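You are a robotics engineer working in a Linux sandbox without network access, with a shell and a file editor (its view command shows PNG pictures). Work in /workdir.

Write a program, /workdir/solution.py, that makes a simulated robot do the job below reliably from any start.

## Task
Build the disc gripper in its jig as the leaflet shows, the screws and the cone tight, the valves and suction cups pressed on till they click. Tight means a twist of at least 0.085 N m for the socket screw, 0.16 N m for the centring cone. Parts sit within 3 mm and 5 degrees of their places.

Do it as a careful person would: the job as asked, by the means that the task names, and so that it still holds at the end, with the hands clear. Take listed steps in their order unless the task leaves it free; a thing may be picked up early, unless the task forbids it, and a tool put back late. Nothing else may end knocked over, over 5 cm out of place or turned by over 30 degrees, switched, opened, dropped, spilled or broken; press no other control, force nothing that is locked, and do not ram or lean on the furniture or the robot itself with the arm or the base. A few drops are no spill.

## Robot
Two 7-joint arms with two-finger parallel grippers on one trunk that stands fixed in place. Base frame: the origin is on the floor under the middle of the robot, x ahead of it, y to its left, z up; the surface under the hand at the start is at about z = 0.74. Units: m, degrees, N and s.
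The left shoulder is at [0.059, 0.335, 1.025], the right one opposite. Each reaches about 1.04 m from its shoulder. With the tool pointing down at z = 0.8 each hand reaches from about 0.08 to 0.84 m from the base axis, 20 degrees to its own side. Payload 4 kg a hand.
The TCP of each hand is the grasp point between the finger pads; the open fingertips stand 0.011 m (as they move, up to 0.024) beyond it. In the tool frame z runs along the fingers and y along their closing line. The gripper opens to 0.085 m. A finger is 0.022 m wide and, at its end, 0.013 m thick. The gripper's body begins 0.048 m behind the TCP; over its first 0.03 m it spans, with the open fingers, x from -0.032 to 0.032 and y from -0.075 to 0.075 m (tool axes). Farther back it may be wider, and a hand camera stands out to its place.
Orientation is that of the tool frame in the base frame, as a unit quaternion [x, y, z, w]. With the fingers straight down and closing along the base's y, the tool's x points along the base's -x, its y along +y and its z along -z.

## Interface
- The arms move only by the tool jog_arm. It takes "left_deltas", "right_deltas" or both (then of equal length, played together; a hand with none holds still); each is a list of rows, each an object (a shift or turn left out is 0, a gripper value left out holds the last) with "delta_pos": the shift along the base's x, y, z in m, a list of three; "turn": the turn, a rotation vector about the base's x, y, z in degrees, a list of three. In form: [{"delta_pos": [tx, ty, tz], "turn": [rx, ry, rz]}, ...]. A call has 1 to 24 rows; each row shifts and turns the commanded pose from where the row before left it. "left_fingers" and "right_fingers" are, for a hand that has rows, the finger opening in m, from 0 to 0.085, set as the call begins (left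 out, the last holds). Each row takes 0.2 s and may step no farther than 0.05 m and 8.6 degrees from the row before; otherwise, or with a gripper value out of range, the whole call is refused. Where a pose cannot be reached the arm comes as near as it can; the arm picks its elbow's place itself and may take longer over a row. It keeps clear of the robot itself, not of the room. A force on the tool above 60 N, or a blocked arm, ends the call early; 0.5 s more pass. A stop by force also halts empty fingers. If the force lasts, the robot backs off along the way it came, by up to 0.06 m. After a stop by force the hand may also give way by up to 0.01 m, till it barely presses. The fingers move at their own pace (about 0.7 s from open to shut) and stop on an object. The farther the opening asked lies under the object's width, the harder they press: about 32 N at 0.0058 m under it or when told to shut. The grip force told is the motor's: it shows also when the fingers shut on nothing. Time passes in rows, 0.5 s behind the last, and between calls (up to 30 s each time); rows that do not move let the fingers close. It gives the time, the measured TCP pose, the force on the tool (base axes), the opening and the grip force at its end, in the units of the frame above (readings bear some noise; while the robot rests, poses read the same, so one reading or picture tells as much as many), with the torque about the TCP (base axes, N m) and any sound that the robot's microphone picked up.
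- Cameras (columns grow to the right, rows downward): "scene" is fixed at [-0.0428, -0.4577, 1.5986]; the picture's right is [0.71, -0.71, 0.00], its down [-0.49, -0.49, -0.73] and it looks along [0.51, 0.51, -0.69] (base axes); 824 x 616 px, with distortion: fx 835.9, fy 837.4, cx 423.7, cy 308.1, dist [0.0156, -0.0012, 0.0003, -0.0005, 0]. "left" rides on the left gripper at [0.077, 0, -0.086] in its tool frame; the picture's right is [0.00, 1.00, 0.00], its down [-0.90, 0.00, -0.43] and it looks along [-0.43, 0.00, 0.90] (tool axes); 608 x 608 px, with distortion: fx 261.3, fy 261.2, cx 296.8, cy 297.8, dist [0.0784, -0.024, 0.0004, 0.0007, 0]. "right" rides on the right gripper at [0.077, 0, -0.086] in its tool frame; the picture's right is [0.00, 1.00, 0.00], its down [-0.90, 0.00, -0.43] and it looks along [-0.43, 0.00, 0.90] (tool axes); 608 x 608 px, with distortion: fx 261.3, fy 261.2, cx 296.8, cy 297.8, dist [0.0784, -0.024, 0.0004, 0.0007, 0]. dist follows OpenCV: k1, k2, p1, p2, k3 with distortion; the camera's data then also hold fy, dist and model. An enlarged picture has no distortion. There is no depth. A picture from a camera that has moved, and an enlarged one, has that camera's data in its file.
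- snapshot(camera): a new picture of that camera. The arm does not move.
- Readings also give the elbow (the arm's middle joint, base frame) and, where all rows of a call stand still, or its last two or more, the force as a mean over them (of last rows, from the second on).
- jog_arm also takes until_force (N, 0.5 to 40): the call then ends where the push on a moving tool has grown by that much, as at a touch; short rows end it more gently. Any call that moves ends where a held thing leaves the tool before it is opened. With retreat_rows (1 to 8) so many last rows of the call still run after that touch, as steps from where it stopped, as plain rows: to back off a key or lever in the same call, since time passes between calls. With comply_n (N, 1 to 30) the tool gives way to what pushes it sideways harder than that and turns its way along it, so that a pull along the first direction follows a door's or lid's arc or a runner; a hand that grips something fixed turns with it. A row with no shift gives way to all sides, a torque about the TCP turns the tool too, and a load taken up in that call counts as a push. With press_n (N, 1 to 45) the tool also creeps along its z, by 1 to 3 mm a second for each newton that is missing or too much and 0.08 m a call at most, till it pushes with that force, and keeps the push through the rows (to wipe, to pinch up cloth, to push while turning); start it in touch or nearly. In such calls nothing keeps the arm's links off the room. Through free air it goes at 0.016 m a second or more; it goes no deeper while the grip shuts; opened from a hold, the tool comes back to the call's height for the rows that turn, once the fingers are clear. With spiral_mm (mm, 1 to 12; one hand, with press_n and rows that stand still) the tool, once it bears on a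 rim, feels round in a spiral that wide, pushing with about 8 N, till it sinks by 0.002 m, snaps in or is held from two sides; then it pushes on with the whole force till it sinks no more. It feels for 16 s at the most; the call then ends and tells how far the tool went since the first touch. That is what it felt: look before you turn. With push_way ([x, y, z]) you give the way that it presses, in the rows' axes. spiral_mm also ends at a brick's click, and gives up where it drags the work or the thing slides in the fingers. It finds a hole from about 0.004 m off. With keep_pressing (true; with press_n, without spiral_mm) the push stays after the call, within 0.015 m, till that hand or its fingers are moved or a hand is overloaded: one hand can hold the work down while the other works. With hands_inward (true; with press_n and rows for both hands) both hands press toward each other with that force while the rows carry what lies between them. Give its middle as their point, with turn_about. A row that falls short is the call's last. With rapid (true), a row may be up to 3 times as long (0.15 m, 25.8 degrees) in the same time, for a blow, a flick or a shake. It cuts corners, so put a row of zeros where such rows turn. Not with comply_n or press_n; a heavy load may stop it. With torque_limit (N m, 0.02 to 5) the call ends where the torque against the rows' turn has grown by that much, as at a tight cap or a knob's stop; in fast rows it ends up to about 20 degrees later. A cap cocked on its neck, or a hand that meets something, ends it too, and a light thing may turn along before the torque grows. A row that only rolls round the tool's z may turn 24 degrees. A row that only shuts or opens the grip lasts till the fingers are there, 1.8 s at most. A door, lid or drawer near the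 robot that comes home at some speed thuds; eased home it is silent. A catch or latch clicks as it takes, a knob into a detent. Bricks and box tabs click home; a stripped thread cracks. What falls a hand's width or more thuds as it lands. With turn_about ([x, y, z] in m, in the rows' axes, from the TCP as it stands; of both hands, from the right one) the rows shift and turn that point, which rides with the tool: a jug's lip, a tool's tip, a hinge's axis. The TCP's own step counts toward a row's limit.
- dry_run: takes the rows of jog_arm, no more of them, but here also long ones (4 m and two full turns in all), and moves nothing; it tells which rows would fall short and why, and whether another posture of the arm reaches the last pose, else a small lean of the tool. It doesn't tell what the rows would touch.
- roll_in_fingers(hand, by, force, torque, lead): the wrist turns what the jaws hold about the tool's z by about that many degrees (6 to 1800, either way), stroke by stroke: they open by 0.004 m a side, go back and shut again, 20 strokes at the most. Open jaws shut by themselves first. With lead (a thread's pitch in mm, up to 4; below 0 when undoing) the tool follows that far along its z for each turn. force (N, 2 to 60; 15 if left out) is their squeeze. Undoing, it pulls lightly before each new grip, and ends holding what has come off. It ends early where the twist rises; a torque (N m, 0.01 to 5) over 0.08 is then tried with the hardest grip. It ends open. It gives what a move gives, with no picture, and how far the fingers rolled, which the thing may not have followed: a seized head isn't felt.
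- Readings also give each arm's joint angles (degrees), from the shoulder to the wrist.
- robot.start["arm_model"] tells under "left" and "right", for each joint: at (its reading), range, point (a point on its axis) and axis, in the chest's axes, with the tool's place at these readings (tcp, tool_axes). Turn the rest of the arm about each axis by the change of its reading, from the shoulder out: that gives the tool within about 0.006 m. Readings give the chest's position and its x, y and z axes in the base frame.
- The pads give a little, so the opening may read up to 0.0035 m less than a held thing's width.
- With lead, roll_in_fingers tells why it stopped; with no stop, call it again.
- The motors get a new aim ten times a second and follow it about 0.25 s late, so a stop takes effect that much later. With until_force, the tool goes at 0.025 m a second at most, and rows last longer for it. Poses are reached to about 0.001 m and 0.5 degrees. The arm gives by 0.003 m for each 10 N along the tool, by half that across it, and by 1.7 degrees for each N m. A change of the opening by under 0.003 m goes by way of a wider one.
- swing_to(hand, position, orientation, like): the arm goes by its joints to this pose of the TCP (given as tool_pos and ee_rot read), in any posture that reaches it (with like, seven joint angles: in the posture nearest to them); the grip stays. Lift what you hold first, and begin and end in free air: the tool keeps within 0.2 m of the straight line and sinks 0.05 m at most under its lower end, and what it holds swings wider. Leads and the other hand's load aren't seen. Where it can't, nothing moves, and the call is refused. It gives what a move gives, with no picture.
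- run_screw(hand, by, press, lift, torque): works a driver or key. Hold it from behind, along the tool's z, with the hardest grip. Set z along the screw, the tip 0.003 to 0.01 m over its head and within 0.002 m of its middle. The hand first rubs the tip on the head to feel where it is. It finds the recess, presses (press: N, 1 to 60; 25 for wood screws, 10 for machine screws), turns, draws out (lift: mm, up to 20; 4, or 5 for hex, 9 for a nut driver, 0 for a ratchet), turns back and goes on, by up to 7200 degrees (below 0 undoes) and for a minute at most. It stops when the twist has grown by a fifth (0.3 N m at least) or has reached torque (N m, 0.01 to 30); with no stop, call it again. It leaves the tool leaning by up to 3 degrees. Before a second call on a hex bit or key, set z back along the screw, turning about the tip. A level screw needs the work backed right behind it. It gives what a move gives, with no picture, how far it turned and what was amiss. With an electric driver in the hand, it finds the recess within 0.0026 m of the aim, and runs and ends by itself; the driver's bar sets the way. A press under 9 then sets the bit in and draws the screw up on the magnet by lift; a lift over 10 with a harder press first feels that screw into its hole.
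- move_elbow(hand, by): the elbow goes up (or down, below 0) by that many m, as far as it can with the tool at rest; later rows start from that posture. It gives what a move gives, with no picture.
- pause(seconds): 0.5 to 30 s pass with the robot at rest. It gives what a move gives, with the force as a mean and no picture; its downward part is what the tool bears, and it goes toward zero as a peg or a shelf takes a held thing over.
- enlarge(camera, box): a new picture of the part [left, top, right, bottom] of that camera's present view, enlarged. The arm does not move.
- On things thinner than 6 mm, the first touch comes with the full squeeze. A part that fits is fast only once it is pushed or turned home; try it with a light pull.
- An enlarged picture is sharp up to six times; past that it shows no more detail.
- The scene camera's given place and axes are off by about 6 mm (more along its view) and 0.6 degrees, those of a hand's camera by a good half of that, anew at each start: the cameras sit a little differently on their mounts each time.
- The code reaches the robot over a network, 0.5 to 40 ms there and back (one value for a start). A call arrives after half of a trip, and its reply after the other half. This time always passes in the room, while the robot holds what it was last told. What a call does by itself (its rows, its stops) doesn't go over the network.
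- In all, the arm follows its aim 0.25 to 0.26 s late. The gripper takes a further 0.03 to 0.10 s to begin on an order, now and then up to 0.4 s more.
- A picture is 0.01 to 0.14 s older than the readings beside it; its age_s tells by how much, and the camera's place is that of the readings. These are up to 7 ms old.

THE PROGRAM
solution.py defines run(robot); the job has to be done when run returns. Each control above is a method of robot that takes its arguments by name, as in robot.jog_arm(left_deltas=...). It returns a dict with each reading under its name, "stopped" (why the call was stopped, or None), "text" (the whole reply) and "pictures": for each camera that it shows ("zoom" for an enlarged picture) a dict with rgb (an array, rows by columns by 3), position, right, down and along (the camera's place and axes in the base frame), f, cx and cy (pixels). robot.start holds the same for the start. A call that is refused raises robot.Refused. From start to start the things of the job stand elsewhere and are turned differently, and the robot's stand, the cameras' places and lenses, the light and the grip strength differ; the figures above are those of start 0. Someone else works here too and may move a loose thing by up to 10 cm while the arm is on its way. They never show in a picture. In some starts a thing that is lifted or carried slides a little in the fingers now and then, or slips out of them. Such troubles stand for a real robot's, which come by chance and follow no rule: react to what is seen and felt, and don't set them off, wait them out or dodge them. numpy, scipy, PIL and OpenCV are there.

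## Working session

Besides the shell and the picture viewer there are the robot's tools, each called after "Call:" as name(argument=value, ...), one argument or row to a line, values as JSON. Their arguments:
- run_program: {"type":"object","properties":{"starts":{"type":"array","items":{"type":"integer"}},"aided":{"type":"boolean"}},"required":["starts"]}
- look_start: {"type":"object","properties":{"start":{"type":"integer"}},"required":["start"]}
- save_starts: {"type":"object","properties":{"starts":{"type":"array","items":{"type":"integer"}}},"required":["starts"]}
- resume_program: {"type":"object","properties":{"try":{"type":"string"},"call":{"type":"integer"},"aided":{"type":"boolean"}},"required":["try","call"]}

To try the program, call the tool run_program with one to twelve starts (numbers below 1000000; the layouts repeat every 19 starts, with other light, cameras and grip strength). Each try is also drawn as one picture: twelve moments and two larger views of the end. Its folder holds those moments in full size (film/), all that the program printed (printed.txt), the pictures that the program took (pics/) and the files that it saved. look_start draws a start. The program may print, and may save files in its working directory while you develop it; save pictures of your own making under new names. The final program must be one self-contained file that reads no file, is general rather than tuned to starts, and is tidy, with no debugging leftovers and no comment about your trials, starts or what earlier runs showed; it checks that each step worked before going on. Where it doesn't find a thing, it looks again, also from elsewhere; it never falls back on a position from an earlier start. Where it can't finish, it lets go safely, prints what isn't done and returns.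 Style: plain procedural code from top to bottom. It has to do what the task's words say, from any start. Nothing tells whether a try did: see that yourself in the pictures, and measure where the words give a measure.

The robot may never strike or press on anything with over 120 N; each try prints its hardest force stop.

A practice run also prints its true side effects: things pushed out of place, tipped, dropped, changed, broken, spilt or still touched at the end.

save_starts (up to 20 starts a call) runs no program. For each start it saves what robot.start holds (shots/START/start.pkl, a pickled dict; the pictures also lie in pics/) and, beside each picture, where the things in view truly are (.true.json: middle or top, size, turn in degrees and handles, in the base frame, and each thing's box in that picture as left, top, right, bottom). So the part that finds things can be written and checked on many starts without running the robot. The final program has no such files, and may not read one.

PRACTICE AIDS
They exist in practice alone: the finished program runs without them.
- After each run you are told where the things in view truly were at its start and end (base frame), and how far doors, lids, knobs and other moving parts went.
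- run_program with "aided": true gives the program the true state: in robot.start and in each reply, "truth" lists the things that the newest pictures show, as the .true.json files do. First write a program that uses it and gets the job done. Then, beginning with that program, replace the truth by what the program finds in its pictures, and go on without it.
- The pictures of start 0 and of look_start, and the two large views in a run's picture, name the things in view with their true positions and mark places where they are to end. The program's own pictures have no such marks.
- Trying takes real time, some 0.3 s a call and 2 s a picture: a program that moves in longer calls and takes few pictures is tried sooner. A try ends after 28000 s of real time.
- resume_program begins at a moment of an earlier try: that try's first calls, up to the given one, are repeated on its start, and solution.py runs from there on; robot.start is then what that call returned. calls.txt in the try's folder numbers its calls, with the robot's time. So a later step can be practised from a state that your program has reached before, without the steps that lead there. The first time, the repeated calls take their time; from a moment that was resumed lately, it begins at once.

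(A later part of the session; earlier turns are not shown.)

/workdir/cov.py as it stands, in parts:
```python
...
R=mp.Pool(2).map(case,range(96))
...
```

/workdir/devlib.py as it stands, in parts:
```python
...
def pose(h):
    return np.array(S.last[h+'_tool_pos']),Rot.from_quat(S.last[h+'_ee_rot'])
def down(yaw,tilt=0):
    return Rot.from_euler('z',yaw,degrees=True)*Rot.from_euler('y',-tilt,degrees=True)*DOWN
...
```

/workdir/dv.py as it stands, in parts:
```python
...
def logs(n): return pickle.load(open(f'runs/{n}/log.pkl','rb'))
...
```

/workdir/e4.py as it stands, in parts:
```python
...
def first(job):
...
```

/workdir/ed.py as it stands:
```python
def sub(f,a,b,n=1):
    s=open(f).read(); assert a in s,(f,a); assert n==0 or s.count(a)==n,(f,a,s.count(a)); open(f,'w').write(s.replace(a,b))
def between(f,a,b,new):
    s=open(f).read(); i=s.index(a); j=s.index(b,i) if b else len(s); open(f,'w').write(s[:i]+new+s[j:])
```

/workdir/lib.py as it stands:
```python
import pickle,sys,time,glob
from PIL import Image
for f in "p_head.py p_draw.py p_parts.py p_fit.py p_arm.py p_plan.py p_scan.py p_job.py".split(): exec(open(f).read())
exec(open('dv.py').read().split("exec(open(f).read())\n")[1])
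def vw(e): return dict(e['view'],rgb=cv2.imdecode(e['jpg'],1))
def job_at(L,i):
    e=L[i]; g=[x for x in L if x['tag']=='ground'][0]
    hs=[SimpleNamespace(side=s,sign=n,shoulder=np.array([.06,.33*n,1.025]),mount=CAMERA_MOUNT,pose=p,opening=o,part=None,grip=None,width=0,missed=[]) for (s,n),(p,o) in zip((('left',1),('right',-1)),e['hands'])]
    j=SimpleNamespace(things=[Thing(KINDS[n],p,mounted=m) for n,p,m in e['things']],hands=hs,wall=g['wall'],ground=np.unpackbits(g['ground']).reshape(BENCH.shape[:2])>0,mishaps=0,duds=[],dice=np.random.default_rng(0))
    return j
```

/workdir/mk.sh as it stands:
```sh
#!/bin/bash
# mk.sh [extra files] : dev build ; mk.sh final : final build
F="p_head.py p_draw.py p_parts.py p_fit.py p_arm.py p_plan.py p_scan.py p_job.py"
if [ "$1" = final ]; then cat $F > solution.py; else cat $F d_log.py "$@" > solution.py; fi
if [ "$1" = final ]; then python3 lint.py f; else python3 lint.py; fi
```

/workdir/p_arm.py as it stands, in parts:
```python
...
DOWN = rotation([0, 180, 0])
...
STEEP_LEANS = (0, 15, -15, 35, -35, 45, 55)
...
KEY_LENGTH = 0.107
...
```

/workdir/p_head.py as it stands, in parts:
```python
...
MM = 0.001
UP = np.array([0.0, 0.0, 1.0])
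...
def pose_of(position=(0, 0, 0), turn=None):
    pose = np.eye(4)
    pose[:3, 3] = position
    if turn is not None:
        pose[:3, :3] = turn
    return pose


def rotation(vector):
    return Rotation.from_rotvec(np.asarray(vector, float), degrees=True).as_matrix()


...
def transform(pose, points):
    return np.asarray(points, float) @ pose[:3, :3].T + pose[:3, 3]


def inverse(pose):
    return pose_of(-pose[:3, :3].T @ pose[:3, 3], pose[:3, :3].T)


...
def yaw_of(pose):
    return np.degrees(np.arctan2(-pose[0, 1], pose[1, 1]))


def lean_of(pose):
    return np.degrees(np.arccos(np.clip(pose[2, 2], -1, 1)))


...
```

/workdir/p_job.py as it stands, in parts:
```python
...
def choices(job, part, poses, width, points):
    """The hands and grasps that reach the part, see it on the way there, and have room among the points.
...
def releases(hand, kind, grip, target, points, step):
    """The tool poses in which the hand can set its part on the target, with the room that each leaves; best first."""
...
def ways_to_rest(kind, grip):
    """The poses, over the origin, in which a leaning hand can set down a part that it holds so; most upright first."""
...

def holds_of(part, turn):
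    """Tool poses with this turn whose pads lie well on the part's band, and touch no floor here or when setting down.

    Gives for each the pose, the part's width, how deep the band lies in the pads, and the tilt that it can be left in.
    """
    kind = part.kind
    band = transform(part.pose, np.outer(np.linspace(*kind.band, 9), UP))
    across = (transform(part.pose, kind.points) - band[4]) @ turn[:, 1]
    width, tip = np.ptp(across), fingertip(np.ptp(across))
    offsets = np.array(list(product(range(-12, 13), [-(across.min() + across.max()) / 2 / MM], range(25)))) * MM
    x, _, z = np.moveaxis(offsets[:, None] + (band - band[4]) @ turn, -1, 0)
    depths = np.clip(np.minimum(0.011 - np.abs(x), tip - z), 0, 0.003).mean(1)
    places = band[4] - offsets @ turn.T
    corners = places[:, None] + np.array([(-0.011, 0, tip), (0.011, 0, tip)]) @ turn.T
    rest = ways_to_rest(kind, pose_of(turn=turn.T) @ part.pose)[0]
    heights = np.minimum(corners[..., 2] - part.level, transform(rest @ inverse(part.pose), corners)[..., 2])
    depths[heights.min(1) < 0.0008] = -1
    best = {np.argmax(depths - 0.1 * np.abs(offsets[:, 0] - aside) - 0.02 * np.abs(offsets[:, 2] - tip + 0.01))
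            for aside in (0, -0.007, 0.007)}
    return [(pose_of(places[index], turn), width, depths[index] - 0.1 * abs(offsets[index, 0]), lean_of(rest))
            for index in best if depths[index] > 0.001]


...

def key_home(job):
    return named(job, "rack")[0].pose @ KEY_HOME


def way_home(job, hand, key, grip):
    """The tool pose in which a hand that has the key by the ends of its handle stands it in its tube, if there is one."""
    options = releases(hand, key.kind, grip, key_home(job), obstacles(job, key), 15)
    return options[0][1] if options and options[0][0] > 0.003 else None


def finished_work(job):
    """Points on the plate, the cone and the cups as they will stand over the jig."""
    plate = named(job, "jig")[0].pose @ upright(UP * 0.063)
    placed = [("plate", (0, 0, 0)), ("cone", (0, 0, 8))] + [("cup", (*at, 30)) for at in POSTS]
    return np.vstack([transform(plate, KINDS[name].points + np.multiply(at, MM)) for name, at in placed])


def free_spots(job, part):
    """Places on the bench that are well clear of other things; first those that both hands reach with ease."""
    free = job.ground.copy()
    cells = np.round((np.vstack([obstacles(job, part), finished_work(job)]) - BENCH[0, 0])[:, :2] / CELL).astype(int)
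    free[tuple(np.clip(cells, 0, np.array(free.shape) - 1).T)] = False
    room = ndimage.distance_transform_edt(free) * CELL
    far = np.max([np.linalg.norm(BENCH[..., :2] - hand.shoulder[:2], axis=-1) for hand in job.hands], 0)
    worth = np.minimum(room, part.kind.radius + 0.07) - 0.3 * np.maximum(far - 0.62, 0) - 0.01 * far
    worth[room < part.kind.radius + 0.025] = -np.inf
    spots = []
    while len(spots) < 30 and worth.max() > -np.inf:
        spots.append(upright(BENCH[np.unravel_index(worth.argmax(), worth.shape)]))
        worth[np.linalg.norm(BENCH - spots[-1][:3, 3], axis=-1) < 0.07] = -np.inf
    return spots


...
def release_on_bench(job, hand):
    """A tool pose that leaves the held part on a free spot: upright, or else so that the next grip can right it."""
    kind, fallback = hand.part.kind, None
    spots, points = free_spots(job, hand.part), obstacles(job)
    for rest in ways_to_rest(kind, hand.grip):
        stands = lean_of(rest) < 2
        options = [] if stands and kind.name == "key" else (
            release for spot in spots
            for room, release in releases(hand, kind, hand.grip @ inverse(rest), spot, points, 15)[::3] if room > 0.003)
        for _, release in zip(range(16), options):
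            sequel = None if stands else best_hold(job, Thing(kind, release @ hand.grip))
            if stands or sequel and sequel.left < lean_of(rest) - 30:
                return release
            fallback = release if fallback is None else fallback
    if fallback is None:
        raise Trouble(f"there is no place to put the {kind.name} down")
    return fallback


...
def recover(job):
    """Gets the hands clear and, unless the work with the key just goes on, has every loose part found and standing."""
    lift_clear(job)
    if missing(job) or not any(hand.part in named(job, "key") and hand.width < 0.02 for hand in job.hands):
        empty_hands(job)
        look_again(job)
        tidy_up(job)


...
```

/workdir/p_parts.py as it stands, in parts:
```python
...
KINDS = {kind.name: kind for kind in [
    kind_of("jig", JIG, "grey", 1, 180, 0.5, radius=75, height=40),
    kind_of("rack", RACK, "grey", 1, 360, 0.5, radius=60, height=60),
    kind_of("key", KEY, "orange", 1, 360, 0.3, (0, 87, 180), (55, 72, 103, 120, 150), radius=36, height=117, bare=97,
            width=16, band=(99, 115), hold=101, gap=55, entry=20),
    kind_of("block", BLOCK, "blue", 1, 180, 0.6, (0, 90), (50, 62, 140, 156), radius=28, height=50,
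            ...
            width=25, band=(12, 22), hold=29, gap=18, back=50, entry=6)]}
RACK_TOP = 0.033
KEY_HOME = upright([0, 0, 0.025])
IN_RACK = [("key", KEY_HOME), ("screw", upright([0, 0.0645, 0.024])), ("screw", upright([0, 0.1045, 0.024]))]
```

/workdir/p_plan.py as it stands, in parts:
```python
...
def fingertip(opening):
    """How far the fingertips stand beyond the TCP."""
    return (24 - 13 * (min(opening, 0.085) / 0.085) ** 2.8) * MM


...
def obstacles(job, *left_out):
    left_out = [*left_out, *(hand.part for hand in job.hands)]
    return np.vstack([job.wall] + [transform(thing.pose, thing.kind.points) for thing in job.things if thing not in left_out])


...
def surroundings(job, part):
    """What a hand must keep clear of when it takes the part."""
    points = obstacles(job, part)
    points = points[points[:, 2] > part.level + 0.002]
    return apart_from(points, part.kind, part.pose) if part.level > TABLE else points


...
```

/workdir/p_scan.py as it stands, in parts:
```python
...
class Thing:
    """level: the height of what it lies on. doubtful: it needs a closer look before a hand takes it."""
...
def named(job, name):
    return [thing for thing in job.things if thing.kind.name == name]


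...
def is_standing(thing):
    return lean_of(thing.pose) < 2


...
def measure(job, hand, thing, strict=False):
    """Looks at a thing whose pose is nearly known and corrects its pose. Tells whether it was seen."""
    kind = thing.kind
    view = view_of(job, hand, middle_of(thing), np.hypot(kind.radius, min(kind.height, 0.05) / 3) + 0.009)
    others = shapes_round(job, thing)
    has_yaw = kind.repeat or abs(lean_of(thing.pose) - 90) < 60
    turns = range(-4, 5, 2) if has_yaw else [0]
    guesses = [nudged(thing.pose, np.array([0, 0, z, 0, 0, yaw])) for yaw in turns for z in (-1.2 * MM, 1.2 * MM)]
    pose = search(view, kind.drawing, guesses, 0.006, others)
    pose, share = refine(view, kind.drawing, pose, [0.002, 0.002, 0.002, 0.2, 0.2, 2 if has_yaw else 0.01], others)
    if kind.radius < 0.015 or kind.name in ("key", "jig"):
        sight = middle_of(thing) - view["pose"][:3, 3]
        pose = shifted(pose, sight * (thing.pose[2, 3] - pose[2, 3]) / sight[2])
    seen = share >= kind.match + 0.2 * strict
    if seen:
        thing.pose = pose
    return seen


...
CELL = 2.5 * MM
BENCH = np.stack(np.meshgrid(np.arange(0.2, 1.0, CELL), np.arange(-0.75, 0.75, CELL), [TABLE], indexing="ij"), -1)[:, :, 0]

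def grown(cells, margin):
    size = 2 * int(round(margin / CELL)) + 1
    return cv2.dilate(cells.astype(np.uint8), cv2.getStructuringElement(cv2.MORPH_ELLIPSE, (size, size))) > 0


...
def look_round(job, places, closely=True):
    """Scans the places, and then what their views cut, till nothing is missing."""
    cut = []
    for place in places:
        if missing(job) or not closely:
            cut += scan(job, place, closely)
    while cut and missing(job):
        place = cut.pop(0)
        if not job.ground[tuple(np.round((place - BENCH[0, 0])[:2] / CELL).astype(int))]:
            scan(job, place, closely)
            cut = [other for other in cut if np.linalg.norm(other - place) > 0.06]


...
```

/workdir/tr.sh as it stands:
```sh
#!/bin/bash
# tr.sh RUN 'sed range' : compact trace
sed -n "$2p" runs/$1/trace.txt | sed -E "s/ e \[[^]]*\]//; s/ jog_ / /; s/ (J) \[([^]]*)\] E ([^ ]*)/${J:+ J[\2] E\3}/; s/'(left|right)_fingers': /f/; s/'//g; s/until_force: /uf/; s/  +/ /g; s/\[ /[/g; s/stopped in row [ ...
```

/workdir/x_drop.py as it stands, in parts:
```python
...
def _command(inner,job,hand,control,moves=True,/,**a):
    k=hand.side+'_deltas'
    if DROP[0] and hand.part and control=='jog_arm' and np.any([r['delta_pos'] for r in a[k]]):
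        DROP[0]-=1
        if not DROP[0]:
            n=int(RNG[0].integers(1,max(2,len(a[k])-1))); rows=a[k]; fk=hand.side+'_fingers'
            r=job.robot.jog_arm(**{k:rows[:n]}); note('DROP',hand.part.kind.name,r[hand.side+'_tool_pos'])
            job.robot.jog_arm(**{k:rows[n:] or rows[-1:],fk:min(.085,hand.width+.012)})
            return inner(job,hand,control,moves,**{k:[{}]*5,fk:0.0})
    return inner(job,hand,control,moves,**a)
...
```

View /tmp/a.png

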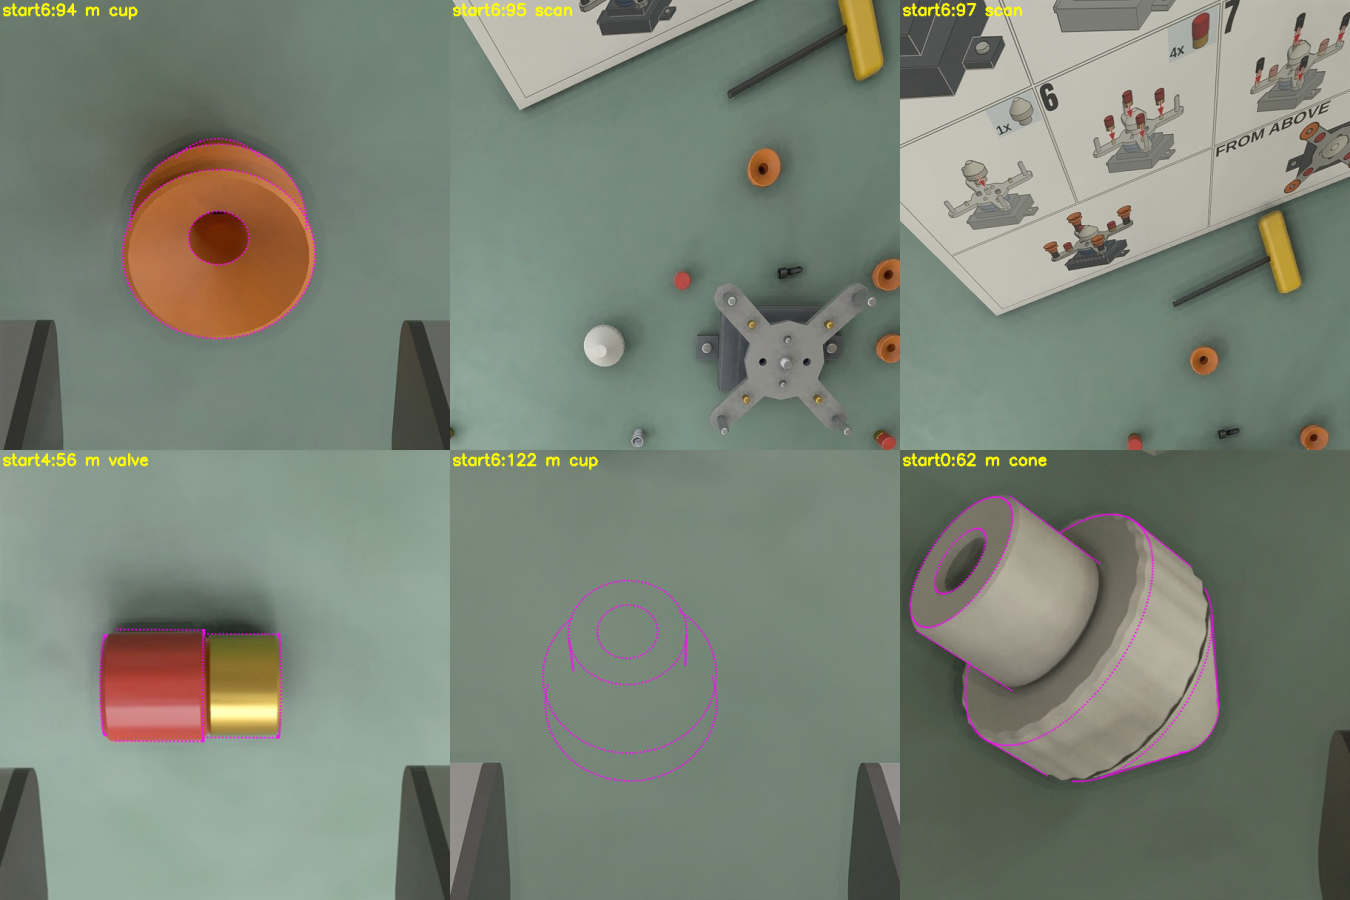

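```bash
cd /workdir && python3 - <<'E'
from ed import *
sub('p_scan.py','''    seen = share >= kind.match + 0.2 * strict''','''    seen = share >= kind.match * (1 if is_standing(thing) else 0.7) + 0.2 * strict''')
between('p_job.py','def holds_of','def key_home','''def holds_of(part, band, turn):
    """Tool poses with this turn whose pads lie well on the band, and touch no floor here or when setting down.

    Gives for each the pose, the part's width, how deep the band lies in the pads, and the tilt that it can be left in.
    """
    kind = part.kind
    held = transform(part.pose, kind.points[np.abs(kind.points[:, 2] - np.mean(band)) < 0.045])
    band = transform(part.pose, np.outer(np.linspace(*band, 9), UP))
    across = (held - band[4]) @ turn[:, 1]
    width, tip = np.ptp(across), fingertip(np.ptp(across))
    offsets = np.array(list(product(range(-12, 13), [-(across.min() + across.max()) / 2 / MM], range(25)))) * MM
    x, _, z = np.moveaxis(offsets[:, None] + (band - band[4]) @ turn, -1, 0)
    depths = np.clip(np.minimum(0.011 - np.abs(x), tip - z), 0, 0.003).mean(1)
    places = band[4] - offsets @ turn.T
    corners = places[:, None] + np.array([(-0.011, 0, tip), (0.011, 0, tip)]) @ turn.T
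    rest = ways_to_rest(kind, pose_of(turn=turn.T) @ part.pose)[0]
    heights = np.minimum(corners[..., 2] - part.level, transform(rest @ inverse(part.pose), corners)[..., 2])
    depths[heights.min(1) < 0.0008] = -1
    best = {np.argmax(depths - 0.1 * np.abs(offsets[:, 0] - aside) - 0.02 * np.abs(offsets[:, 2] - tip + 0.01))
            for aside in (0, -0.007, 0.007)}
    return [(pose_of(places[index], turn), width, depths[index] - 0.1 * abs(offsets[index, 0]), lean_of(rest))
            for index in best if depths[index] > 0.001 and width < 0.075]


def ways_to_hold(part):
    """Rounds of band, tool yaws and leans by which a fallen part may be taken; the surest round comes first."""
    kind, slope = part.kind, abs(lean_of(part.pose) - 90)
    if kind.name == "key":
        yaws = yaw_of(part.pose) + np.array([0, 180])
        return [(kind.band, yaws, STEEP_LEANS), (KEY_SHAFT, yaws, (0, 15, -15))]
    heading = np.degrees(np.arctan2(part.pose[1, 2], part.pose[0, 2]))
    step = 15 if slope > 80 else 90 if slope < 10 and kind.radius < 0.015 else 180
    return [(kind.band, heading + np.arange(0, 360, step), STEEP_LEANS),
            (kind.band, heading + np.arange(0, 360, 15), range(-40, 60, 8))] * (kind.name != "plate")


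def best_hold(job, part):
    """The choice by which a part in any pose can be taken away and left most nearly upright, if there is one."""
    kind, options = part.kind, []
    for band, yaws, leans in ways_to_hold(part):
        overhang = kind.points[np.abs(kind.points[:, 2] - np.mean(band)) >= 0.045]
        points = np.vstack([surroundings(job, part), transform(part.pose, overhang)])
        for yaw, lean in product(yaws, leans):
            turn = rotation([0, 0, yaw]) @ DOWN @ rotation([0, lean, 0])
            for grasp, width, depth, left in holds_of(part, band, turn):
                for choice in choices(job, part, [grasp], width, points):
                    homeless = (kind.name == "key" and left < 2
                                and way_home(job, choice.hand, part, inverse(grasp) @ part.pose) is None)
                    choice.left = 90 if homeless else left
                    choice.worth += depth - 1e-4 * choice.left - 2e-5 * abs(lean)
                    options.append(choice)
        if options:
            return max(options, key=lambda option: option.worth)


''')
sub('p_parts.py','RACK_TOP = 0.033\n','KEY_SHAFT = (0.042, 0.058)\nRACK_TOP = 0.033\n')
sub('p_job.py','''hand.part in named(job, "key") and hand.width < 0.02 for''','''hand.part in named(job, "key") and hand.width == hand.part.kind.width for''')
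sub('x_drop.py','''rows[n:] or rows[-1:],fk:min(.085,hand.width+.012)})
            return inner(job,hand,control,moves,''','''rows[n:n+3] or rows[-1:],fk:min(.085,hand.width+.012)})
            return inner(job,hand,control,True,''')
E
python3 cov.py
cat > /tmp/t3.py <<'E'
exec(open('lib.py').read())
for r,i in [('033_start0',23),('033_start6',22),('033_start6',25),('033_start4',20),('033_start4',24),('033_start2',29)]:
    L=logs(r); e=L[i]; j=job_at(L,i); t=Thing(KINDS['key'],e['pose']); j.things.append(t); c=best_hold(j,t)
    print(r,i,c and (c.hand.side,round(c.width*1e3,1),round(c.room*1e3,1),c.left,round(np.degrees(np.arcsin(c.grasp[2,0]))),(inverse(t.pose)@c.grasp)[:3,3].round(3)))
    if c:
        c.hand.part,c.hand.grip,c.hand.width=t,inverse(c.grasp)@t.pose,c.width; print('   home',way_home(j,c.hand,t,c.hand.grip) is not None, end=' '); t0=time.time(); R=release_on_bench(j,c.hand); p=R@c.hand.grip; print(p[:3,3].round(3),lean_of(p).round(),best_hold(j,Thing(t.kind,p)).left,round(time.time()-t0,1))
E
python3 /tmp/t3.py
```

```text
('screw', 83) 7 / 12 t 2.1 [(-31, -66, 8), (61, 40, 10), (-34, 68, 11), (14, -85, 1), (61, 0, 10)]
('spring', 0) 8 / 12 t 3.5 [(53, 41, 7), (-47, 17, 1), (-31, -59, 4), (53, 31, 7)]
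('spring', 90) 8 / 12 t 2.2 [(71, -32, 20), (40, 59, 2), (52, -12, 2), (53, 3, 3)]
('valve', 90) 11 / 12 t 2.5 [(53, 7, 3)]
('cup', 180) 11 / 12 t 2.5 [(54, -32, 2)]
('cup', 90) 10 / 12 t 2.5 [(59, 2, 8), (54, 10, 3)]
('valve', 0) 8 / 12 t 4.0 [(63, -26, 16), (56, -15, 10), (64, -24, 17), (22, -62, 3)]
('cone', 126) 12 / 12 t 3.1 []
033_start0 23 ('right', np.float64(5.2), np.float64(9.4), np.float64(87.00000000000293), 0, array([-0.02, -0.  ,  0.05]))
   home False [ 0.49 -0.2   0.74] 87.0 0.0 0.8
033_start6 22 None
033_start6 25 None
033_start4 20 ('left', np.float64(68.1), np.float64(10.7), np.float64(0.0), -35, array([-0.01, -0.  ,  0.12]))
   home True [ 0.51 -0.02  0.74] 87.0 0.0 0.7
033_start4 24 ('left', np.float64(69.1), np.float64(15.3), np.float64(87.23907373604338), 0, array([-0.01, -0.  ,  0.1 ]))
   home False [ 0.51 -0.02  0.74] 87.0 0.0 1.1
033_start2 29 ('right', np.float64(68.1), np.float64(1.7), np.float64(0.0), -35, array([-0.01,  0.  ,  0.11]))
   home True [0.33 0.17 0.74] 87.0 0.0 0.9
```

```bash
cd /workdir && python3 - <<'E'
from ed import *
sub('p_parts.py','KEY_SHAFT = (0.042, 0.058)\n','')
sub('p_job.py','def holds_of(part, band, turn):','def holds_of(part, band, held, turn):')
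sub('p_job.py','''    held = transform(part.pose, kind.points[np.abs(kind.points[:, 2] - np.mean(band)) < 0.045])
    band = transform(part.pose, np.outer(np.linspace(*band, 9), UP))
    across = (held - band[4]) @ turn[:, 1]
''','''    band = transform(part.pose, np.linspace(*band, 9))
    across = (transform(part.pose, held) - band[4]) @ turn[:, 1]
''')
between('p_job.py','def ways_to_hold','            turn = rotation([0, 0, yaw]) @ DOWN','''def ways_to_hold(part):
    """The ways to take a fallen part, the surest first.

    Each has the ends of a band on the part, the height from which on it lies between the pads, tool yaws and leans.
    """
    kind, slope = part.kind, abs(lean_of(part.pose) - 90)
    if kind.name == "plate":
        return []
    band = np.outer(kind.band, UP)
    if kind.name == "key":
        yaws = yaw_of(part.pose) + np.array([0, 180])
        wings = [[(0, side * y, KEY_LENGTH) for y in (0.018, 0.032)] for side in (-1, 1)]
        return [(band, 0.054, yaws, STEEP_LEANS)] + [(wing, 0.0975, yaws + 90, (0, 15, -15)) for wing in wings]
    heading = np.degrees(np.arctan2(part.pose[1, 2], part.pose[0, 2]))
    step = 15 if slope > 80 else 90 if slope < 10 and kind.radius < 0.015 else 180
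    return [(band, 0, heading + np.arange(0, 360, step), STEEP_LEANS),
            (band, 0, heading + np.arange(0, 360, 15), range(-40, 60, 8))]


def best_hold(job, part):
    """The choice by which a part in any pose can be taken away and left most nearly upright, if there is one."""
    kind, options = part.kind, []
    for band, lowest, yaws, leans in ways_to_hold(part):
        held = kind.points[:, 2] >= lowest
        points = np.vstack([surroundings(job, part), transform(part.pose, kind.points[~held])])
        for yaw, lean in product(yaws, leans):
''')
sub('p_job.py','holds_of(part, band, turn):','holds_of(part, band, kind.points[held], turn):')
E
python3 /tmp/t3.py; ./mk.sh x_drop.py
```

```text
033_start0 23 ('right', np.float64(18.8), np.float64(7.7), np.float64(87.10167604379176), -15, array([-0.02, -0.02,  0.11]))
   home False [ 0.31 -0.18  0.75] 87.0 0.0 1.8
033_start6 22 ('right', np.float64(21.2), np.float64(13.1), np.float64(104.57020651100792), 0, array([-0.02, -0.03,  0.1 ]))
   home False [0.5  0.31 0.78] 105.0 86.57103349773094 3.2
033_start6 25 ('right', np.float64(18.8), np.float64(9.7), np.float64(87.09490494076951), 15, array([-0.02, -0.03,  0.11]))
   home False [0.45 0.3  0.75] 87.0 0.0 1.6
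033_start4 20 ('left', np.float64(68.1), np.float64(10.7), np.float64(0.0), -35, array([-0.01, -0.  ,  0.12]))
   home True [ 0.51 -0.02  0.74] 87.0 0.0 1.0
033_start4 24 ('left', np.float64(69.1), np.float64(15.3), np.float64(87.23907373604338), 0, array([-0.01, -0.  ,  0.1 ]))
   home False [ 0.51 -0.02  0.74] 87.0 0.0 1.4
033_start2 29 ('right', np.float64(68.1), np.float64(1.7), np.float64(0.0), -35, array([-0.01,  0.  ,  0.11]))
   home True [0.33 0.17 0.74] 87.0 0.0 1.0
build ok
```

```bash
cd /workdir && python3 - <<'E'
from ed import *
between('p_job.py','def free_spots','    far = np.max','''def room_on_bench(job, part):
    """How far each cell of the bench lies from its edge and from the other things."""
    free = job.ground.copy()
    free[cells_of(np.vstack([obstacles(job, part), finished_work(job)]))] = False
    return ndimage.distance_transform_edt(free) * CELL


def free_spots(job, part):
    """Places on the bench that are well clear of other things; first those that both hands reach with ease."""
    room = room_on_bench(job, part)
''')
sub('p_scan.py','''def grown(cells, margin):''','''def cells_of(points):
    index = np.round((points[..., :2] - BENCH[0, 0, :2]) / CELL).astype(int)
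    return tuple(np.clip(index, 0, np.array(BENCH.shape[:2]) - 1).T)


def grown(cells, margin):''')
sub('p_scan.py','job.ground[tuple(np.round((place - BENCH[0, 0])[:2] / CELL).astype(int))]','job.ground[cells_of(place)]')
between('p_job.py','    spots, points = free_spots(job, hand.part), obstacles(job)','        for _, release in zip','''    spots, points, free = free_spots(job, hand.part), obstacles(job), room_on_bench(job, hand.part) > 0.02
    for rest in ways_to_rest(kind, hand.grip):
        stands = lean_of(rest) < 2
        options = [] if stands and kind.name == "key" else (
            release for spot in spots
            for room, release in releases(hand, kind, hand.grip @ inverse(rest), spot, points, 15)[::3]
            if room > 0.003 and free[cells_of(transform(release @ hand.grip, kind.points))].all())
''')
E
python3 /tmp/t3.py; ./mk.sh x_drop.py
```

```text
033_start0 23 ('right', np.float64(18.8), np.float64(7.7), np.float64(87.10167604379176), -15, array([-0.02, -0.02,  0.11]))
   home False [ 0.35 -0.06  0.75] 87.0 0.0 1.8
033_start6 22 ('right', np.float64(21.2), np.float64(13.1), np.float64(104.57020651100792), 0, array([-0.02, -0.03,  0.1 ]))
   home False [0.5  0.31 0.78] 105.0 86.57103349773094 3.0
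033_start6 25 ('right', np.float64(18.8), np.float64(9.7), np.float64(87.09490494076951), 15, array([-0.02, -0.03,  0.11]))
   home False [0.45 0.3  0.75] 87.0 0.0 1.6
033_start4 20 ('left', np.float64(68.1), np.float64(10.7), np.float64(0.0), -35, array([-0.01, -0.  ,  0.12]))
   home True [0.39 0.05 0.74] 87.0 0.0 0.9
033_start4 24 ('left', np.float64(69.1), np.float64(15.3), np.float64(87.23907373604338), 0, array([-0.01, -0.  ,  0.1 ]))
   home False [0.41 0.2  0.74] 87.0 0.0 2.0
033_start2 29 ('right', np.float64(68.1), np.float64(1.7), np.float64(0.0), -35, array([-0.01,  0.  ,  0.11]))
   home True [0.33 0.17 0.74] 87.0 0.0 0.8
build ok
```

Call:
run_program(
  starts=[0,6,1,3],
)

```text
start 0: the program ran to its end; ended at 808 s after 345 calls; force stops 0; side effects: none; picture: runs/034_start0/film.png
truly, at the start (base frame, m): wrist block middle [0.47, 0.121, 0.765], turned -127.0 degrees; cross plate middle [0.603, 0.336, 0.759], turned -65.0 degrees; coil spring middle [0.561, -0.187, 0.751], turned -10.0 degrees; coil spring middle [0.35, -0.256, 0.751], turned -157.0 degrees; coil spring middle [0.601, -0.078, 0.751], turned 79.0 degrees; coil spring middle [0.649, -0.153, 0.751], turned -12.0 degrees; socket screw middle [0.588, -0.17, 0.775], turned -90.0 degrees; socket screw middle [0.588, -0.21, 0.775], turned -90.0 degrees; centring cone middle [0.42, 0.384, 0.764], turned 123.0 degrees; red air valve middle [0.547, 0.186, 0.752], turned 161.0 degrees; red air valve middle [0.389, 0.22, 0.752], turned 163.0 degrees; red air valve middle [0.372, 0.478, 0.752], turned -36.0 degrees; red air valve middle [0.58, -0.004, 0.752], turned -48.0 degrees; suction cup middle [0.593, 0.197, 0.751], turned -33.0 degrees; suction cup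 middle [0.651, -0.09, 0.751], turned 74.0 degrees; suction cup middle [0.62, 0.037, 0.751], turned 99.0 degrees
truly, at the end (base frame, m): wrist block middle [0.468, 0.021, 0.79], turned -90.0 degrees; cross plate middle [0.468, 0.021, 0.822], turned -90.0 degrees; coil spring middle [0.561, -0.187, 0.751], turned -10.0 degrees; coil spring middle [0.35, -0.256, 0.751], turned -157.0 degrees; coil spring middle [0.589, -0.02, 0.751], turned 49.0 degrees; coil spring middle [0.649, -0.153, 0.751], turned -12.0 degrees; socket screw middle [0.537, -0.107, 0.751], turned -92.0 degrees; socket screw middle [0.588, -0.21, 0.775], turned -90.0 degrees; centring cone middle [0.384, -0.129, 0.764], turned 13.0 degrees; red air valve middle [0.475, -0.157, 0.752], turned 22.0 degrees; red air valve middle [0.389, 0.22, 0.752], turned 163.0 degrees; red air valve middle [0.372, 0.478, 0.752], turned -36.0 degrees; red air valve middle [0.457, 0.17, 0.752], turned -32.0 degrees; suction cup middle [0.593, 0.197, 0.751], turned -33.0 degrees; suction cup middle [0.651, -0.09, 0.751], turned 74.0 degrees; suction cup middle [0.62, 0.037, 0.751], turned 117.0 degrees
Trying again, as the key has slipped from the fingers.
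Trying again, as the key lies where no hand can get at it.
Trying again, as the screw has slipped from the fingers.
Trying again, as the cone has slipped from the fingers.
Trying again, as the valve has slipped from the fingers.
Trying again, as the spring has slipped from the fingers.
Trying again, as the cup has slipped from the fingers.

start 6: the program ran to its end; ended at 485 s after 208 calls; force stops 0; side effects: grip wrist on the floor; picture: runs/034_start6/film.png
truly, at the start (base frame, m): wrist block middle [0.392, 0.127, 0.765], turned -81.0 degrees; cross plate middle [0.536, 0.253, 0.759], turned 117.0 degrees; coil spring middle [0.581, 0.095, 0.751], turned -134.0 degrees; coil spring middle [0.444, -0.174, 0.751], turned -148.0 degrees; coil spring middle [0.516, -0.413, 0.751], turned 97.0 degrees; coil spring middle [0.534, -0.366, 0.751], turned -72.0 degrees; socket screw middle [0.588, -0.17, 0.775], turned -90.0 degrees; socket screw middle [0.588, -0.21, 0.775], turned -90.0 degrees; centring cone middle [0.39, 0.276, 0.764], turned 115.0 degrees; red air valve middle [0.375, 0.362, 0.752], turned -93.0 degrees; red air valve middle [0.379, 0.217, 0.752], turned 74.0 degrees; red air valve middle [0.35, 0.458, 0.752], turned -18.0 degrees; red air valve middle [0.531, 0.107, 0.752], turned -101.0 degrees; suction cup middle [0.536, -0.08, 0.751], turned -60.0 degrees; suction cup middle [0.47, -0.097, 0.751], turned -169.0 degrees; suction cup middle [0.617, 0.041, 0.751], turned -39.0 degrees
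truly, at the end (base frame, m): wrist block middle [0.716, -0.687, 0.028], turned 165.0 degrees; cross plate middle [0.536, 0.253, 0.759], turned 117.0 degrees; coil spring middle [0.581, 0.095, 0.751], turned -134.0 degrees; coil spring middle [0.444, -0.174, 0.751], turned -148.0 degrees; coil spring middle [0.516, -0.413, 0.751], turned 97.0 degrees; coil spring middle [0.534, -0.366, 0.751], turned -72.0 degrees; socket screw middle [0.588, -0.17, 0.775], turned -90.0 degrees; socket screw middle [0.588, -0.21, 0.775], turned -90.0 degrees; centring cone middle [0.39, 0.276, 0.764], turned 115.0 degrees; red air valve middle [0.375, 0.362, 0.752], turned -93.0 degrees; red air valve middle [0.379, 0.217, 0.752], turned 74.0 degrees; red air valve middle [0.35, 0.458, 0.752], turned -18.0 degrees; red air valve middle [0.531, 0.107, 0.752], turned -101.0 degrees; suction cup middle [0.536, -0.08, 0.751], turned -60.0 degrees; suction cup middle [0.47, -0.097, 0.751], turned -169.0 degrees; suction cup middle [0.617, 0.041, 0.751], turned -39.0 degrees
Trying again, as the block has slipped from the fingers.
Trying again, as the block has slipped from the fingers.
Stopped, as these are not found: block. Still to do: set the block into the jig; set the plate on the block; drops.

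start 1: the program ran to its end; ended at 1310 s after 530 calls; force stops 0; side effects: none; picture: runs/034_start1/film.png
truly, at the start (base frame, m): wrist block middle [0.541, 0.095, 0.765], turned -26.0 degrees; cross plate middle [0.559, 0.342, 0.759], turned -81.0 degrees; coil spring middle [0.652, -0.447, 0.751], turned -53.0 degrees; coil spring middle [0.523, -0.369, 0.751], turned -37.0 degrees; coil spring middle [0.611, -0.133, 0.751], turned -3.0 degrees; coil spring middle [0.523, -0.15, 0.751], turned 147.0 degrees; socket screw middle [0.688, -0.22, 0.775], turned -90.0 degrees; socket screw middle [0.688, -0.26, 0.775], turned -90.0 degrees; centring cone middle [0.715, 0.002, 0.764], turned 151.0 degrees; red air valve middle [0.463, 0.057, 0.752], turned 48.0 degrees; red air valve middle [0.45, 0.11, 0.752], turned -50.0 degrees; red air valve middle [0.611, 0.043, 0.752], turned -166.0 degrees; red air valve middle [0.686, 0.07, 0.752], turned 94.0 degrees; suction cup middle [0.591, -0.192, 0.751], turned -81.0 degrees; suction cup middle [0.471, -0.153, 0.751], turned 91.0 degrees; suction cup middle [0.656, -0.079, 0.751], turned 69.0 degrees
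truly, at the end (base frame, m): wrist block middle [0.568, -0.03, 0.79], turned -90.0 degrees; cross plate middle [0.568, -0.03, 0.822], turned 180.0 degrees; coil spring middle [0.617, 0.117, 0.751], turned 68.0 degrees; coil spring middle [0.611, -0.133, 0.751], turned -3.0 degrees; coil spring middle [0.523, -0.15, 0.751], turned 147.0 degrees; socket screw middle [0.688, -0.22, 0.775], turned -90.0 degrees; socket screw middle [0.533, 0.114, 0.751], turned -98.0 degrees; centring cone middle [0.581, 0.209, 0.764], turned 56.0 degrees; red air valve middle [0.463, 0.057, 0.752], turned 48.0 degrees; red air valve middle [0.47, 0.291, 0.752], turned 157.0 degrees; red air valve middle [0.447, 0.0, 0.752], turned 151.0 degrees; red air valve middle [0.686, 0.07, 0.752], turned 94.0 degrees; suction cup middle [0.477, -0.247, 0.751], turned 151.0 degrees; suction cup middle [0.471, -0.153, 0.751], turned 91.0 degrees; suction cup middle [0.475, 0.182, 0.751], turned 16.0 degrees; suction cup middle [0.47, -0.348, 0.751], turned 18.0 degrees
Trying again, as the key has slipped from the fingers.
Trying again, as the key is not where it was.
Trying again, as the key is not where it was.
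Trying again, as the key is not between the fingers.
Trying again, as the key is not where it was.
Trying again, as the key is not where it was.
Trying again, as the key is in the way of the fingers.
Trying again, as the key is not where it was.
Trying again, as the key is in the way of the fingers.
Trying again, as the key is not where it was.
Trying again, as the key is not where it was.
Trying again, as the key is not where it was.
FAIL key a step keeps failing
Trying again, as the screw has slipped from the fingers.
Trying again, as the cone has slipped from the fingers.
Trying again, as the valve has slipped from the fingers.
Trying again, as the spring has slipped from the fingers.
Trying again, as the cup has slipped from the fingers.

start 3: the program ran to its end; ended at 890 s after 384 calls; force stops 0; side effects: none; picture: runs/034_start3/film.png
truly, at the start (base frame, m): wrist block middle [0.636, -0.101, 0.765], turned 17.0 degrees; cross plate middle [0.612, 0.221, 0.759], turned 91.0 degrees; coil spring middle [0.727, -0.108, 0.751], turned -129.0 degrees; coil spring middle [0.634, -0.19, 0.751], turned -137.0 degrees; coil spring middle [0.62, -0.282, 0.751], turned 90.0 degrees; coil spring middle [0.517, -0.47, 0.751], turned 159.0 degrees; socket screw middle [0.688, -0.27, 0.775], turned -90.0 degrees; socket screw middle [0.688, -0.31, 0.775], turned -90.0 degrees; centring cone middle [0.545, -0.16, 0.764], turned 80.0 degrees; red air valve middle [0.505, 0.233, 0.752], turned -22.0 degrees; red air valve middle [0.613, 0.121, 0.752], turned 45.0 degrees; red air valve middle [0.461, 0.174, 0.752], turned 143.0 degrees; red air valve middle [0.469, 0.012, 0.752], turned 133.0 degrees; suction cup middle [0.509, -0.404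, 0.751], turned -101.0 degrees; suction cup middle [0.496, -0.237, 0.751], turned 41.0 degrees; suction cup middle [0.6, 0.024, 0.751], turned 81.0 degrees
truly, at the end (base frame, m): wrist block middle [0.568, -0.08, 0.79], turned 90.0 degrees; cross plate middle [0.568, -0.079, 0.822], turned 90.0 degrees; coil spring middle [0.727, -0.108, 0.751], turned -129.0 degrees; coil spring middle [0.509, 0.089, 0.751], turned 92.0 degrees; coil spring middle [0.62, -0.282, 0.751], turned 90.0 degrees; coil spring middle [0.517, -0.47, 0.751], turned 159.0 degrees; socket screw middle [0.63, -0.161, 0.751], turned 178.0 degrees; socket screw middle [0.688, -0.31, 0.775], turned -90.0 degrees; centring cone middle [0.459, -0.078, 0.764], turned 106.0 degrees; red air valve middle [0.507, 0.231, 0.752], turned -23.0 degrees; red air valve middle [0.582, 0.112, 0.752], turned 172.0 degrees; red air valve middle [0.461, 0.174, 0.752], turned 143.0 degrees; red air valve middle [0.469, 0.012, 0.752], turned 133.0 degrees; suction cup middle [0.509, -0.404, 0.751], turned -101.0 degrees; suction cup middle [0.504, -0.166, 0.751], turned 31.0 degrees; suction cup middle [0.6, 0.024, 0.751], turned 81.0 degrees
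Trying again, as the key has slipped from the fingers.
Trying again, as the screw has slipped from the fingers.
Trying again, as the cone has slipped from the fingers.
Trying again, as the valve has slipped from the fingers.
Trying again, as the valve is not between the fingers.
Trying again, as the valve is not where it was.
Trying again, as the spring has slipped from the fingers.
Trying again, as the cup is not where it was.
```

```bash
cd /workdir && python3 dr.py 034 | cut -c1-1000; W=190 ./tr.sh 034_start6 '/^== block/,/^#75/' | grep -v "scan" | head -70
```

```text
034_start0 
 key: drop@551,-192,960 <key23 555,-111,748 t87> <spring24 601,-77,751 t0> h:r-15,>87 h:l0,>87* h:l-35,>0 <key27 404,-154,746 t105> h:l0,>87* h:l-35,>0 <key30 402,-148,751 t103> h:l0,>87* h:r-35,>0 <key33 400,-145,742 t106> h:keyNone !!#126 the key lies where no hand can get at it <key35 399,-146,748 t87> h:r-35,>0 => ok 283s
 screw: drop@537,-108,862 <screw46 538,-105,751 t0> => ok 24s
 cone: drop@488,122,884 <cone49 592,108,754 t125> h:l0,>90 h:r-35,>0 <cone52 452,-147,759 t90> h:r-35,>0 <cone55 384,-129,773 t0> => ok 116s
 valve: drop@535,151,874 <valve58 546,138,748 t90> h:l15,>90 h:r0,>90 h:r-35,>0 <valve61 474,-158,748 t90> h:r-35,>0 <valve64 474,-157,752 t0> => ok 115s
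 spring: drop@590,-23,851 <spring67 588,-19,751 t0> <valve68 579,-5,752 t0> h:r0,>0 <valve71 455,170,752 t0> => ok 81s
 cup: drop@620,38,828 <cup74 620,37,751 t0> => ok 31s
034_start1 
 key: drop@685,-325,935 <key27 695,-326,805 t72> h:r0,>87 UNSEEN:key29 !!#108 the key is not where it was <key30 688,-318,833 t55> h:r0,>0 UNSEEN:key32 !!#114 the key is not where it was <key33 691,-332,808 t72> h:r-15,>0 !!#125 the key is not between the fingers <key36 700,-316,807 t72> h:r0,>87 UNSEEN:key38 !!#130 the key is not where it was <key39 681,-318,834 t54> h:r0,>0 UNSEEN:key41 !!#136 the key is not where it was <key42 689,-336,812 t70> h:r-15,>0 !!#145 the key is in the way of the fingers <key45 706,-292,773 t72> h:r0,>72 UNSEEN:key47 !!#150 the key is not where it was <key48 678,-335,800 t55> h:r0,>87 !!#159 the key is in the way of the fingers <key51 705,-329,802 t55> h:r0,>87 UNSEEN:key53 !!#164 the key is not where it was <key54 694,-301,800 t55> h:r-15,>87 UNSEEN:key56 !!#170 the key is not where it was <key57 682,-330,835 t53> h:r0,>0 UNSEEN:key59 !!#176 the key is not where it was => FAIL a step keeps failing 269s SWING#180
 screw: drop@646,-254,864 <screw61 644,-260,744 t83> h:r0,>83 h:l-35,>0 <screw64 532,118,744 t83> h:l-35,>0 <screw67 532,116,751 t180> h:l0,>180 <screw69 533,114,751 t0> => ok 126s
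 cone: <cone71 480,-250,773 t0> drop@574,-101,882 <cup78 641,-301,753 t90> UNSEEN:cone80 <cone93 530,-456,759 t90> <spring95 512,-484,747 t90> <cone96 528,-456,759 t90> h:r-35,>90 h:r0,>90* h:r-35,>0 <cup99 480,-251,753 t90> h:r0,>90 h:l-15,>90 h:r-15,>90 h:r-35,>0 <cone102 450,-89,759 t90> <valve105 446,-2,752 t0> h:r-35,>0 OOR#368 OOR#369 SWING#370 <spring108 615,118,751 t0> h:r-35,>0 <cup111 476,-246,751 t0> h:r-35,>0 <cone114 580,210,773 t0> => ok 394s
 valve: drop@606,-49,892 <valve117 726,13,748 t90> h:l15,>90 h:r0,>90* h:r-35,>0 <valve120 455,123,748 t90> h:r-35,>0 <valve123 471,290,752 t0> => ok 124s
 spring: SWING#458 drop@624,-242,863 <spring126 623,-237,751 t0> => ok 40s
 cup: drop@605,96,887 <cup129 508,277,751 t180> h:l-35,>92 h:l-35,>0 <cup132 470,184,753 t90> h:l-35,>0 <cup135 474,181,751 t0> => ok 98s
034_start3 
 key: drop@618,-211,962 <key20 699,-176,749 t87> h:r15,>0 <spring23 500,95,751 t0> h:r0,>87 h:l-35,>0 <key26 540,164,755 t150> h:l-15,>87* h:l15,>87 h:l-35,>0 <key29 619,236,748 t87> h:l-35,>0 => ok 327s
 screw: drop@638,-178,896 <screw40 630,-161,751 t0> => ok 26s
 cone: <cone43 459,-78,773 t0> SWING#237 drop@515,-78,868 <cone46 508,-67,759 t90> h:l-40,>91 h:r8,>90 h:r0,>90 h:r55,>0 <cone49 451,-154,759 t90> h:r55,>0 <cone52 459,-78,773 t0> => ok 166s
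 valve: drop@564,-74,893 <valve55 539,-61,818 t90> h:r-35,>0 !!#304 the valve is not between the fingers <valve58 544,-64,823 t0> UNSEEN:valve60 !!#310 the valve is not where it was <valve61 550,-62,818 t90> h:r-35,>90 h:l0,>90 h:l-35,>0 <valve64 587,108,748 t90> h:l-35,>0 <valve67 581,111,752 t0> => ok 167s
 spring: drop@508,91,832 <spring70 510,87,751 t0> => ok 40s
 cup: UNSEEN:cup72 !!#367 the cup is not where it was <cup73 504,-167,751 t0> => ok 18s
034_start6  !!the block has slipped from the fingers !!the block has slipped from the fingers
== block (right, 6.9, 6.9, 0) 0.3
#31 80.0 l [400.1 530. 980.1] y75 F [0.2, 0.3, 0.5] o 0.0303 0.0 
#32 85.6 r {f0.069} [391.2 125.8 826. ] y-245 F [0.6, -0.9, 0.1] o 0.0688 0.0 
#33 86.5 r {f0.069} [391.2 125.8 826. ] y-245 F [-0.5, -0.1, 0.9] o 0.0688 0.1 
 measure block 12 [2.5 2. 0.5 0.2 0.1 -0.6] [393.8 127.8 740.5] 0.9 
#35 88.7 r [393.7 127.8 826.5] y-246 F [0.5, 1.0, 1.1] o 0.0688 0.1 
#36 91.0 r {uf6} [393.7 127.8 781.4] y-246 F [0.3, 0.7, 1.2] o 0.0688 0.0 
#37 92.9 r {f0.0} [393.7 127.8 781.4] y-246 F [-0.1, -0.3, 0.2] o 0.056 42.2 
!! TROUBLE the block has slipped from the fingers
#38 95.3 r [392.4 128.5 825.2] y-246 F [-0.5, 0.5, 0.0] o 0.0 34.7 [the held thing left the tool; ]
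#39 97.3 r [392.6 128.2 870.5] y-246 F [0.3, 0.2, -0.2] o 0.0 34.6 
#40 102.7 r [399.8 -530.4 979.8] y-75 F [-1.2, -0.3, -0.5] o 0.0 34.5 
#41 106.7 l [310. 145.5 1095. ] y180 F [-1.0, -1.0, -0.1] o 0.0303 0.0 
 anyhow block 13 [402.2 45.1 749.3] tilt 157 head -47 lv 0.74 area 3998 11.2
== block None 0.0
=h block 157 (left, 0.8, 32, left, 94, w, np.float64(58.9)) 4.2
#44 124.3 l [310. 145.5 1095. ] y180 F [0.1, -0.5, 0.2] o 0.0303 0.0 
#45 132.5 l swin {position: [0.45, 0.3, 1.05], orientation: [-0.2588190451025207, 0.9659258262890682, 1.584809575715882e-17, 5.914589856893348e-17], like: [-5, 20, -30, 95, 10, 70, 120]} [44
#46 135.7 l {f0.0719} [428.7 44.6 802.8] y-2 F [0.4, 0.2, -0.2] o 0.0721 0.1 
 measure block 15 [-2.4 4.2 -0.8 0. -0. 0.9] [390.4 59.4 780.6] 0.47 
#48 137.3 l [425.8 50.9 801.2] y-1 F [-0.2, 0.5, 0.2] o 0.0721 0.0 
#49 139.6 l {uf6} [402. 51.4 763.3] y-1 F [-0.2, 0.1, -0.2] o 0.0721 0.0 
#50 141.9 l {uf3} [402.1 51.4 758.2] y-1 F [0.9, -0.1, 1.3] o 0.0721 0.0 [TOUCH]
#51 142.6 l [401.6 52.2 762.3] y-1 F [-0.2, 0.3, 0.0] o 0.0721 0.0 
#52 144.5 l {f0.0} [401.6 52.2 762.3] y-1 F [-0.6, -0.6, 2.1] o 0.0591 42.3 
#53 146.5 l [423.3 51.9 801.1] y-1 F [-5.1, 0.7, 0.1] o 0.0591 41.8 
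=h block 94 (left, 29.1, 0, left, 90, w, np.float64(55.2)) 0.2
=h block 94 (left, 40.6, 0, left, 90, w, np.float64(55.2)) 0.2
=h block 94 (right, 9.6, 55, left, 0, w, np.float64(55.2)) 0.3
#54 152.6 l [367.1 -101.9 800. ] y-45 F [-0.3, 0.5, -1.2] o 0.0591 41.9 
#55 156.3 l {uf4} [367.2 -102. 772.7] y-45 F [-0.2, 0.1, -0.5] o 0.0591 41.4 [TOUCH]
#56 158.0 l {f0.0669} [367.2 -102. 772.7] y-45 F [0.6, 0.7, 0.0] o 0.0668 0.0 
#57 159.8 l [348.3 -82.8 808.6] y-45 F [0.5, 0.5, -1.2] o 0.0668 0.0 
#58 166.4 l [400.4 529.5 981.3] y75 F [0.0, 0.3, 0.7] o 0.0668 0.1 
#59 170.6 r [310.5 -95.4 1094.8] y-180 F [0.2, 0.6, 0.3] o 0.0 34.4 
 anyhow block 16 [325.4 -90.8 767.9] tilt 90 head -89 lv 0.74 area 2332 8.0
== block None 0.0
=h block 90 (left, 50.0, 0, left, 90, w, np.float64(55.9)) 0.1
#62 184.1 r [399.9 -530. 980. ] y-75 F [-0.4, 0.2, -0.1] o 0.0 34.8 
#63 188.7 l {f0.0689} [325.2 -83.9 822.7] y90 F [-0.6, 0.6, -0.3] o 0.0688 0.1 
 measure block 18 [1.6 0.4 0.5 -0.1 0.1 0. ] [326.6 -55.4 768.4] 0.66 
#65 190.2 l [327. -83.4 823.5] y90 F [0.1, 0.0, 0.4] o 0.0688 0.0 
#66 192.5 l {uf6} [326.9 -83.4 778.4] y91 F [-0.1, -0.6, 0.4] o 0.0688 0.0 
#67 194.4 l {f0.0} [326.9 -83.4 778.4] y91 F [-0.2, 0.2, 0.3] o 0.0554 42.5 
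#68 196.4 l [326.9 -83.4 823.5] y91 F [0.2, 0.8, -1.2] o 0.0554 42.3 
=h block 90 (left, 14.6, -35, left, 0, w, np.float64(55.9)) 0.2
#69 201.9 l [366.4 -116. 802.9] y210 F [0.3, -0.3, -2.1] o 0.0554 42.6 
#70 205.7 l {uf4} [366.4 -116. 778.2] y210 F [0.4, -0.6, -1.7] o 0.0554 42.5 [TOUCH]
#71 207.4 l {f0.0639} [366.4 -116. 778.2] y210 F [-0.3, 0.3, -0.1] o 0.0635 0.0 
#72 209.1 l [366. -116.1 823.2] y210 F [-0.1, 0.7, -0.1] o 0.0635 0.1 
#73 214.3 l [400.4 530. 980.6] y75 F [-0.4, 0.4, -0.9] o 0.0635 0.2 
#74 218.5 r [310. -95.4 1094.9] y-180 F [0.6, -0.8, -0.1] o 0.0 35.1 
 anyhow block 19 [370.7 -110.9 768. ] tilt 90 head 30 lv 0.74 area 1909 11.5
== block None 0.0
=h block 90 (left, 14.1, -35, left, 0, w, np.float64(56.0)) 0.3
#77 236.3 r [400.1 -530. 980. ] y-75 F [0.3, 0.1, 1.2] o 0.0 34.5 
#78 241.4 l {f0.069} [391.7 -98.6 812.6] y210 F [-0.6, 0.7, 0.1] o 0.0697 0.0 
 measure block 21 [1.4 -1.9 0.4 0. -0. 0.3] [341.7 -130.1 768.4] 0.7 
#80 242.9 l [393.2 -100.3 813.5] y210 F [-1.0, -0.2, -0.7] o 0.0697 0.0 
#81 245.3 l {uf6} [371. -113.2 776.6] y210 F [0.2, -0.2, -0.1] o 0.0697 0.0 
#82 247.2 l {f0.0} [371. -113.2 776.6] y210 F [0.3, 0.1, -0.5] o 0.0555 42.5 
!! TROUBLE the block has slipped from the fingers
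#83 249.9 l [391.1 -103.2 812.6] y210 F [0.2, 0.2, 1.0] o 0.0 34.5 [the held thing left the tool; ]
#84 251.8 l [413.1 -90.3 850.2] y210 F [0.0, -0.3, -0.9] o 0.0 34.6 [heard: thud]
#85 256.5 l [399.1 530.8 980. ] y75 F [-0.1, -0.2, -0.1] o 0.0 34.6 
#86 260.5 r [325.7 -152.4 1095. ] y-180 F [-0.7, -0.2, -0.6] o 0.0 34.9 
#88 262.9 r [485.7 -152.4 1095. ] y-180 F [-0.4, 0.4, 0.2] o 0.0 34.3 
#90 267.1 r [400. -530. 980.] y-75 F [0.2, 0.4, -0.3] o 0.0 34.6 
#91 271.2 l [325.5 7.5 1094.8] y180 F [0.7, -0.1, -0.7] o 0.0 34.9 
#93 275.7 l [400.1 530.1 980.1] y75 F [0.4, -0.6, 0.1] o 0.0 35.2 
```

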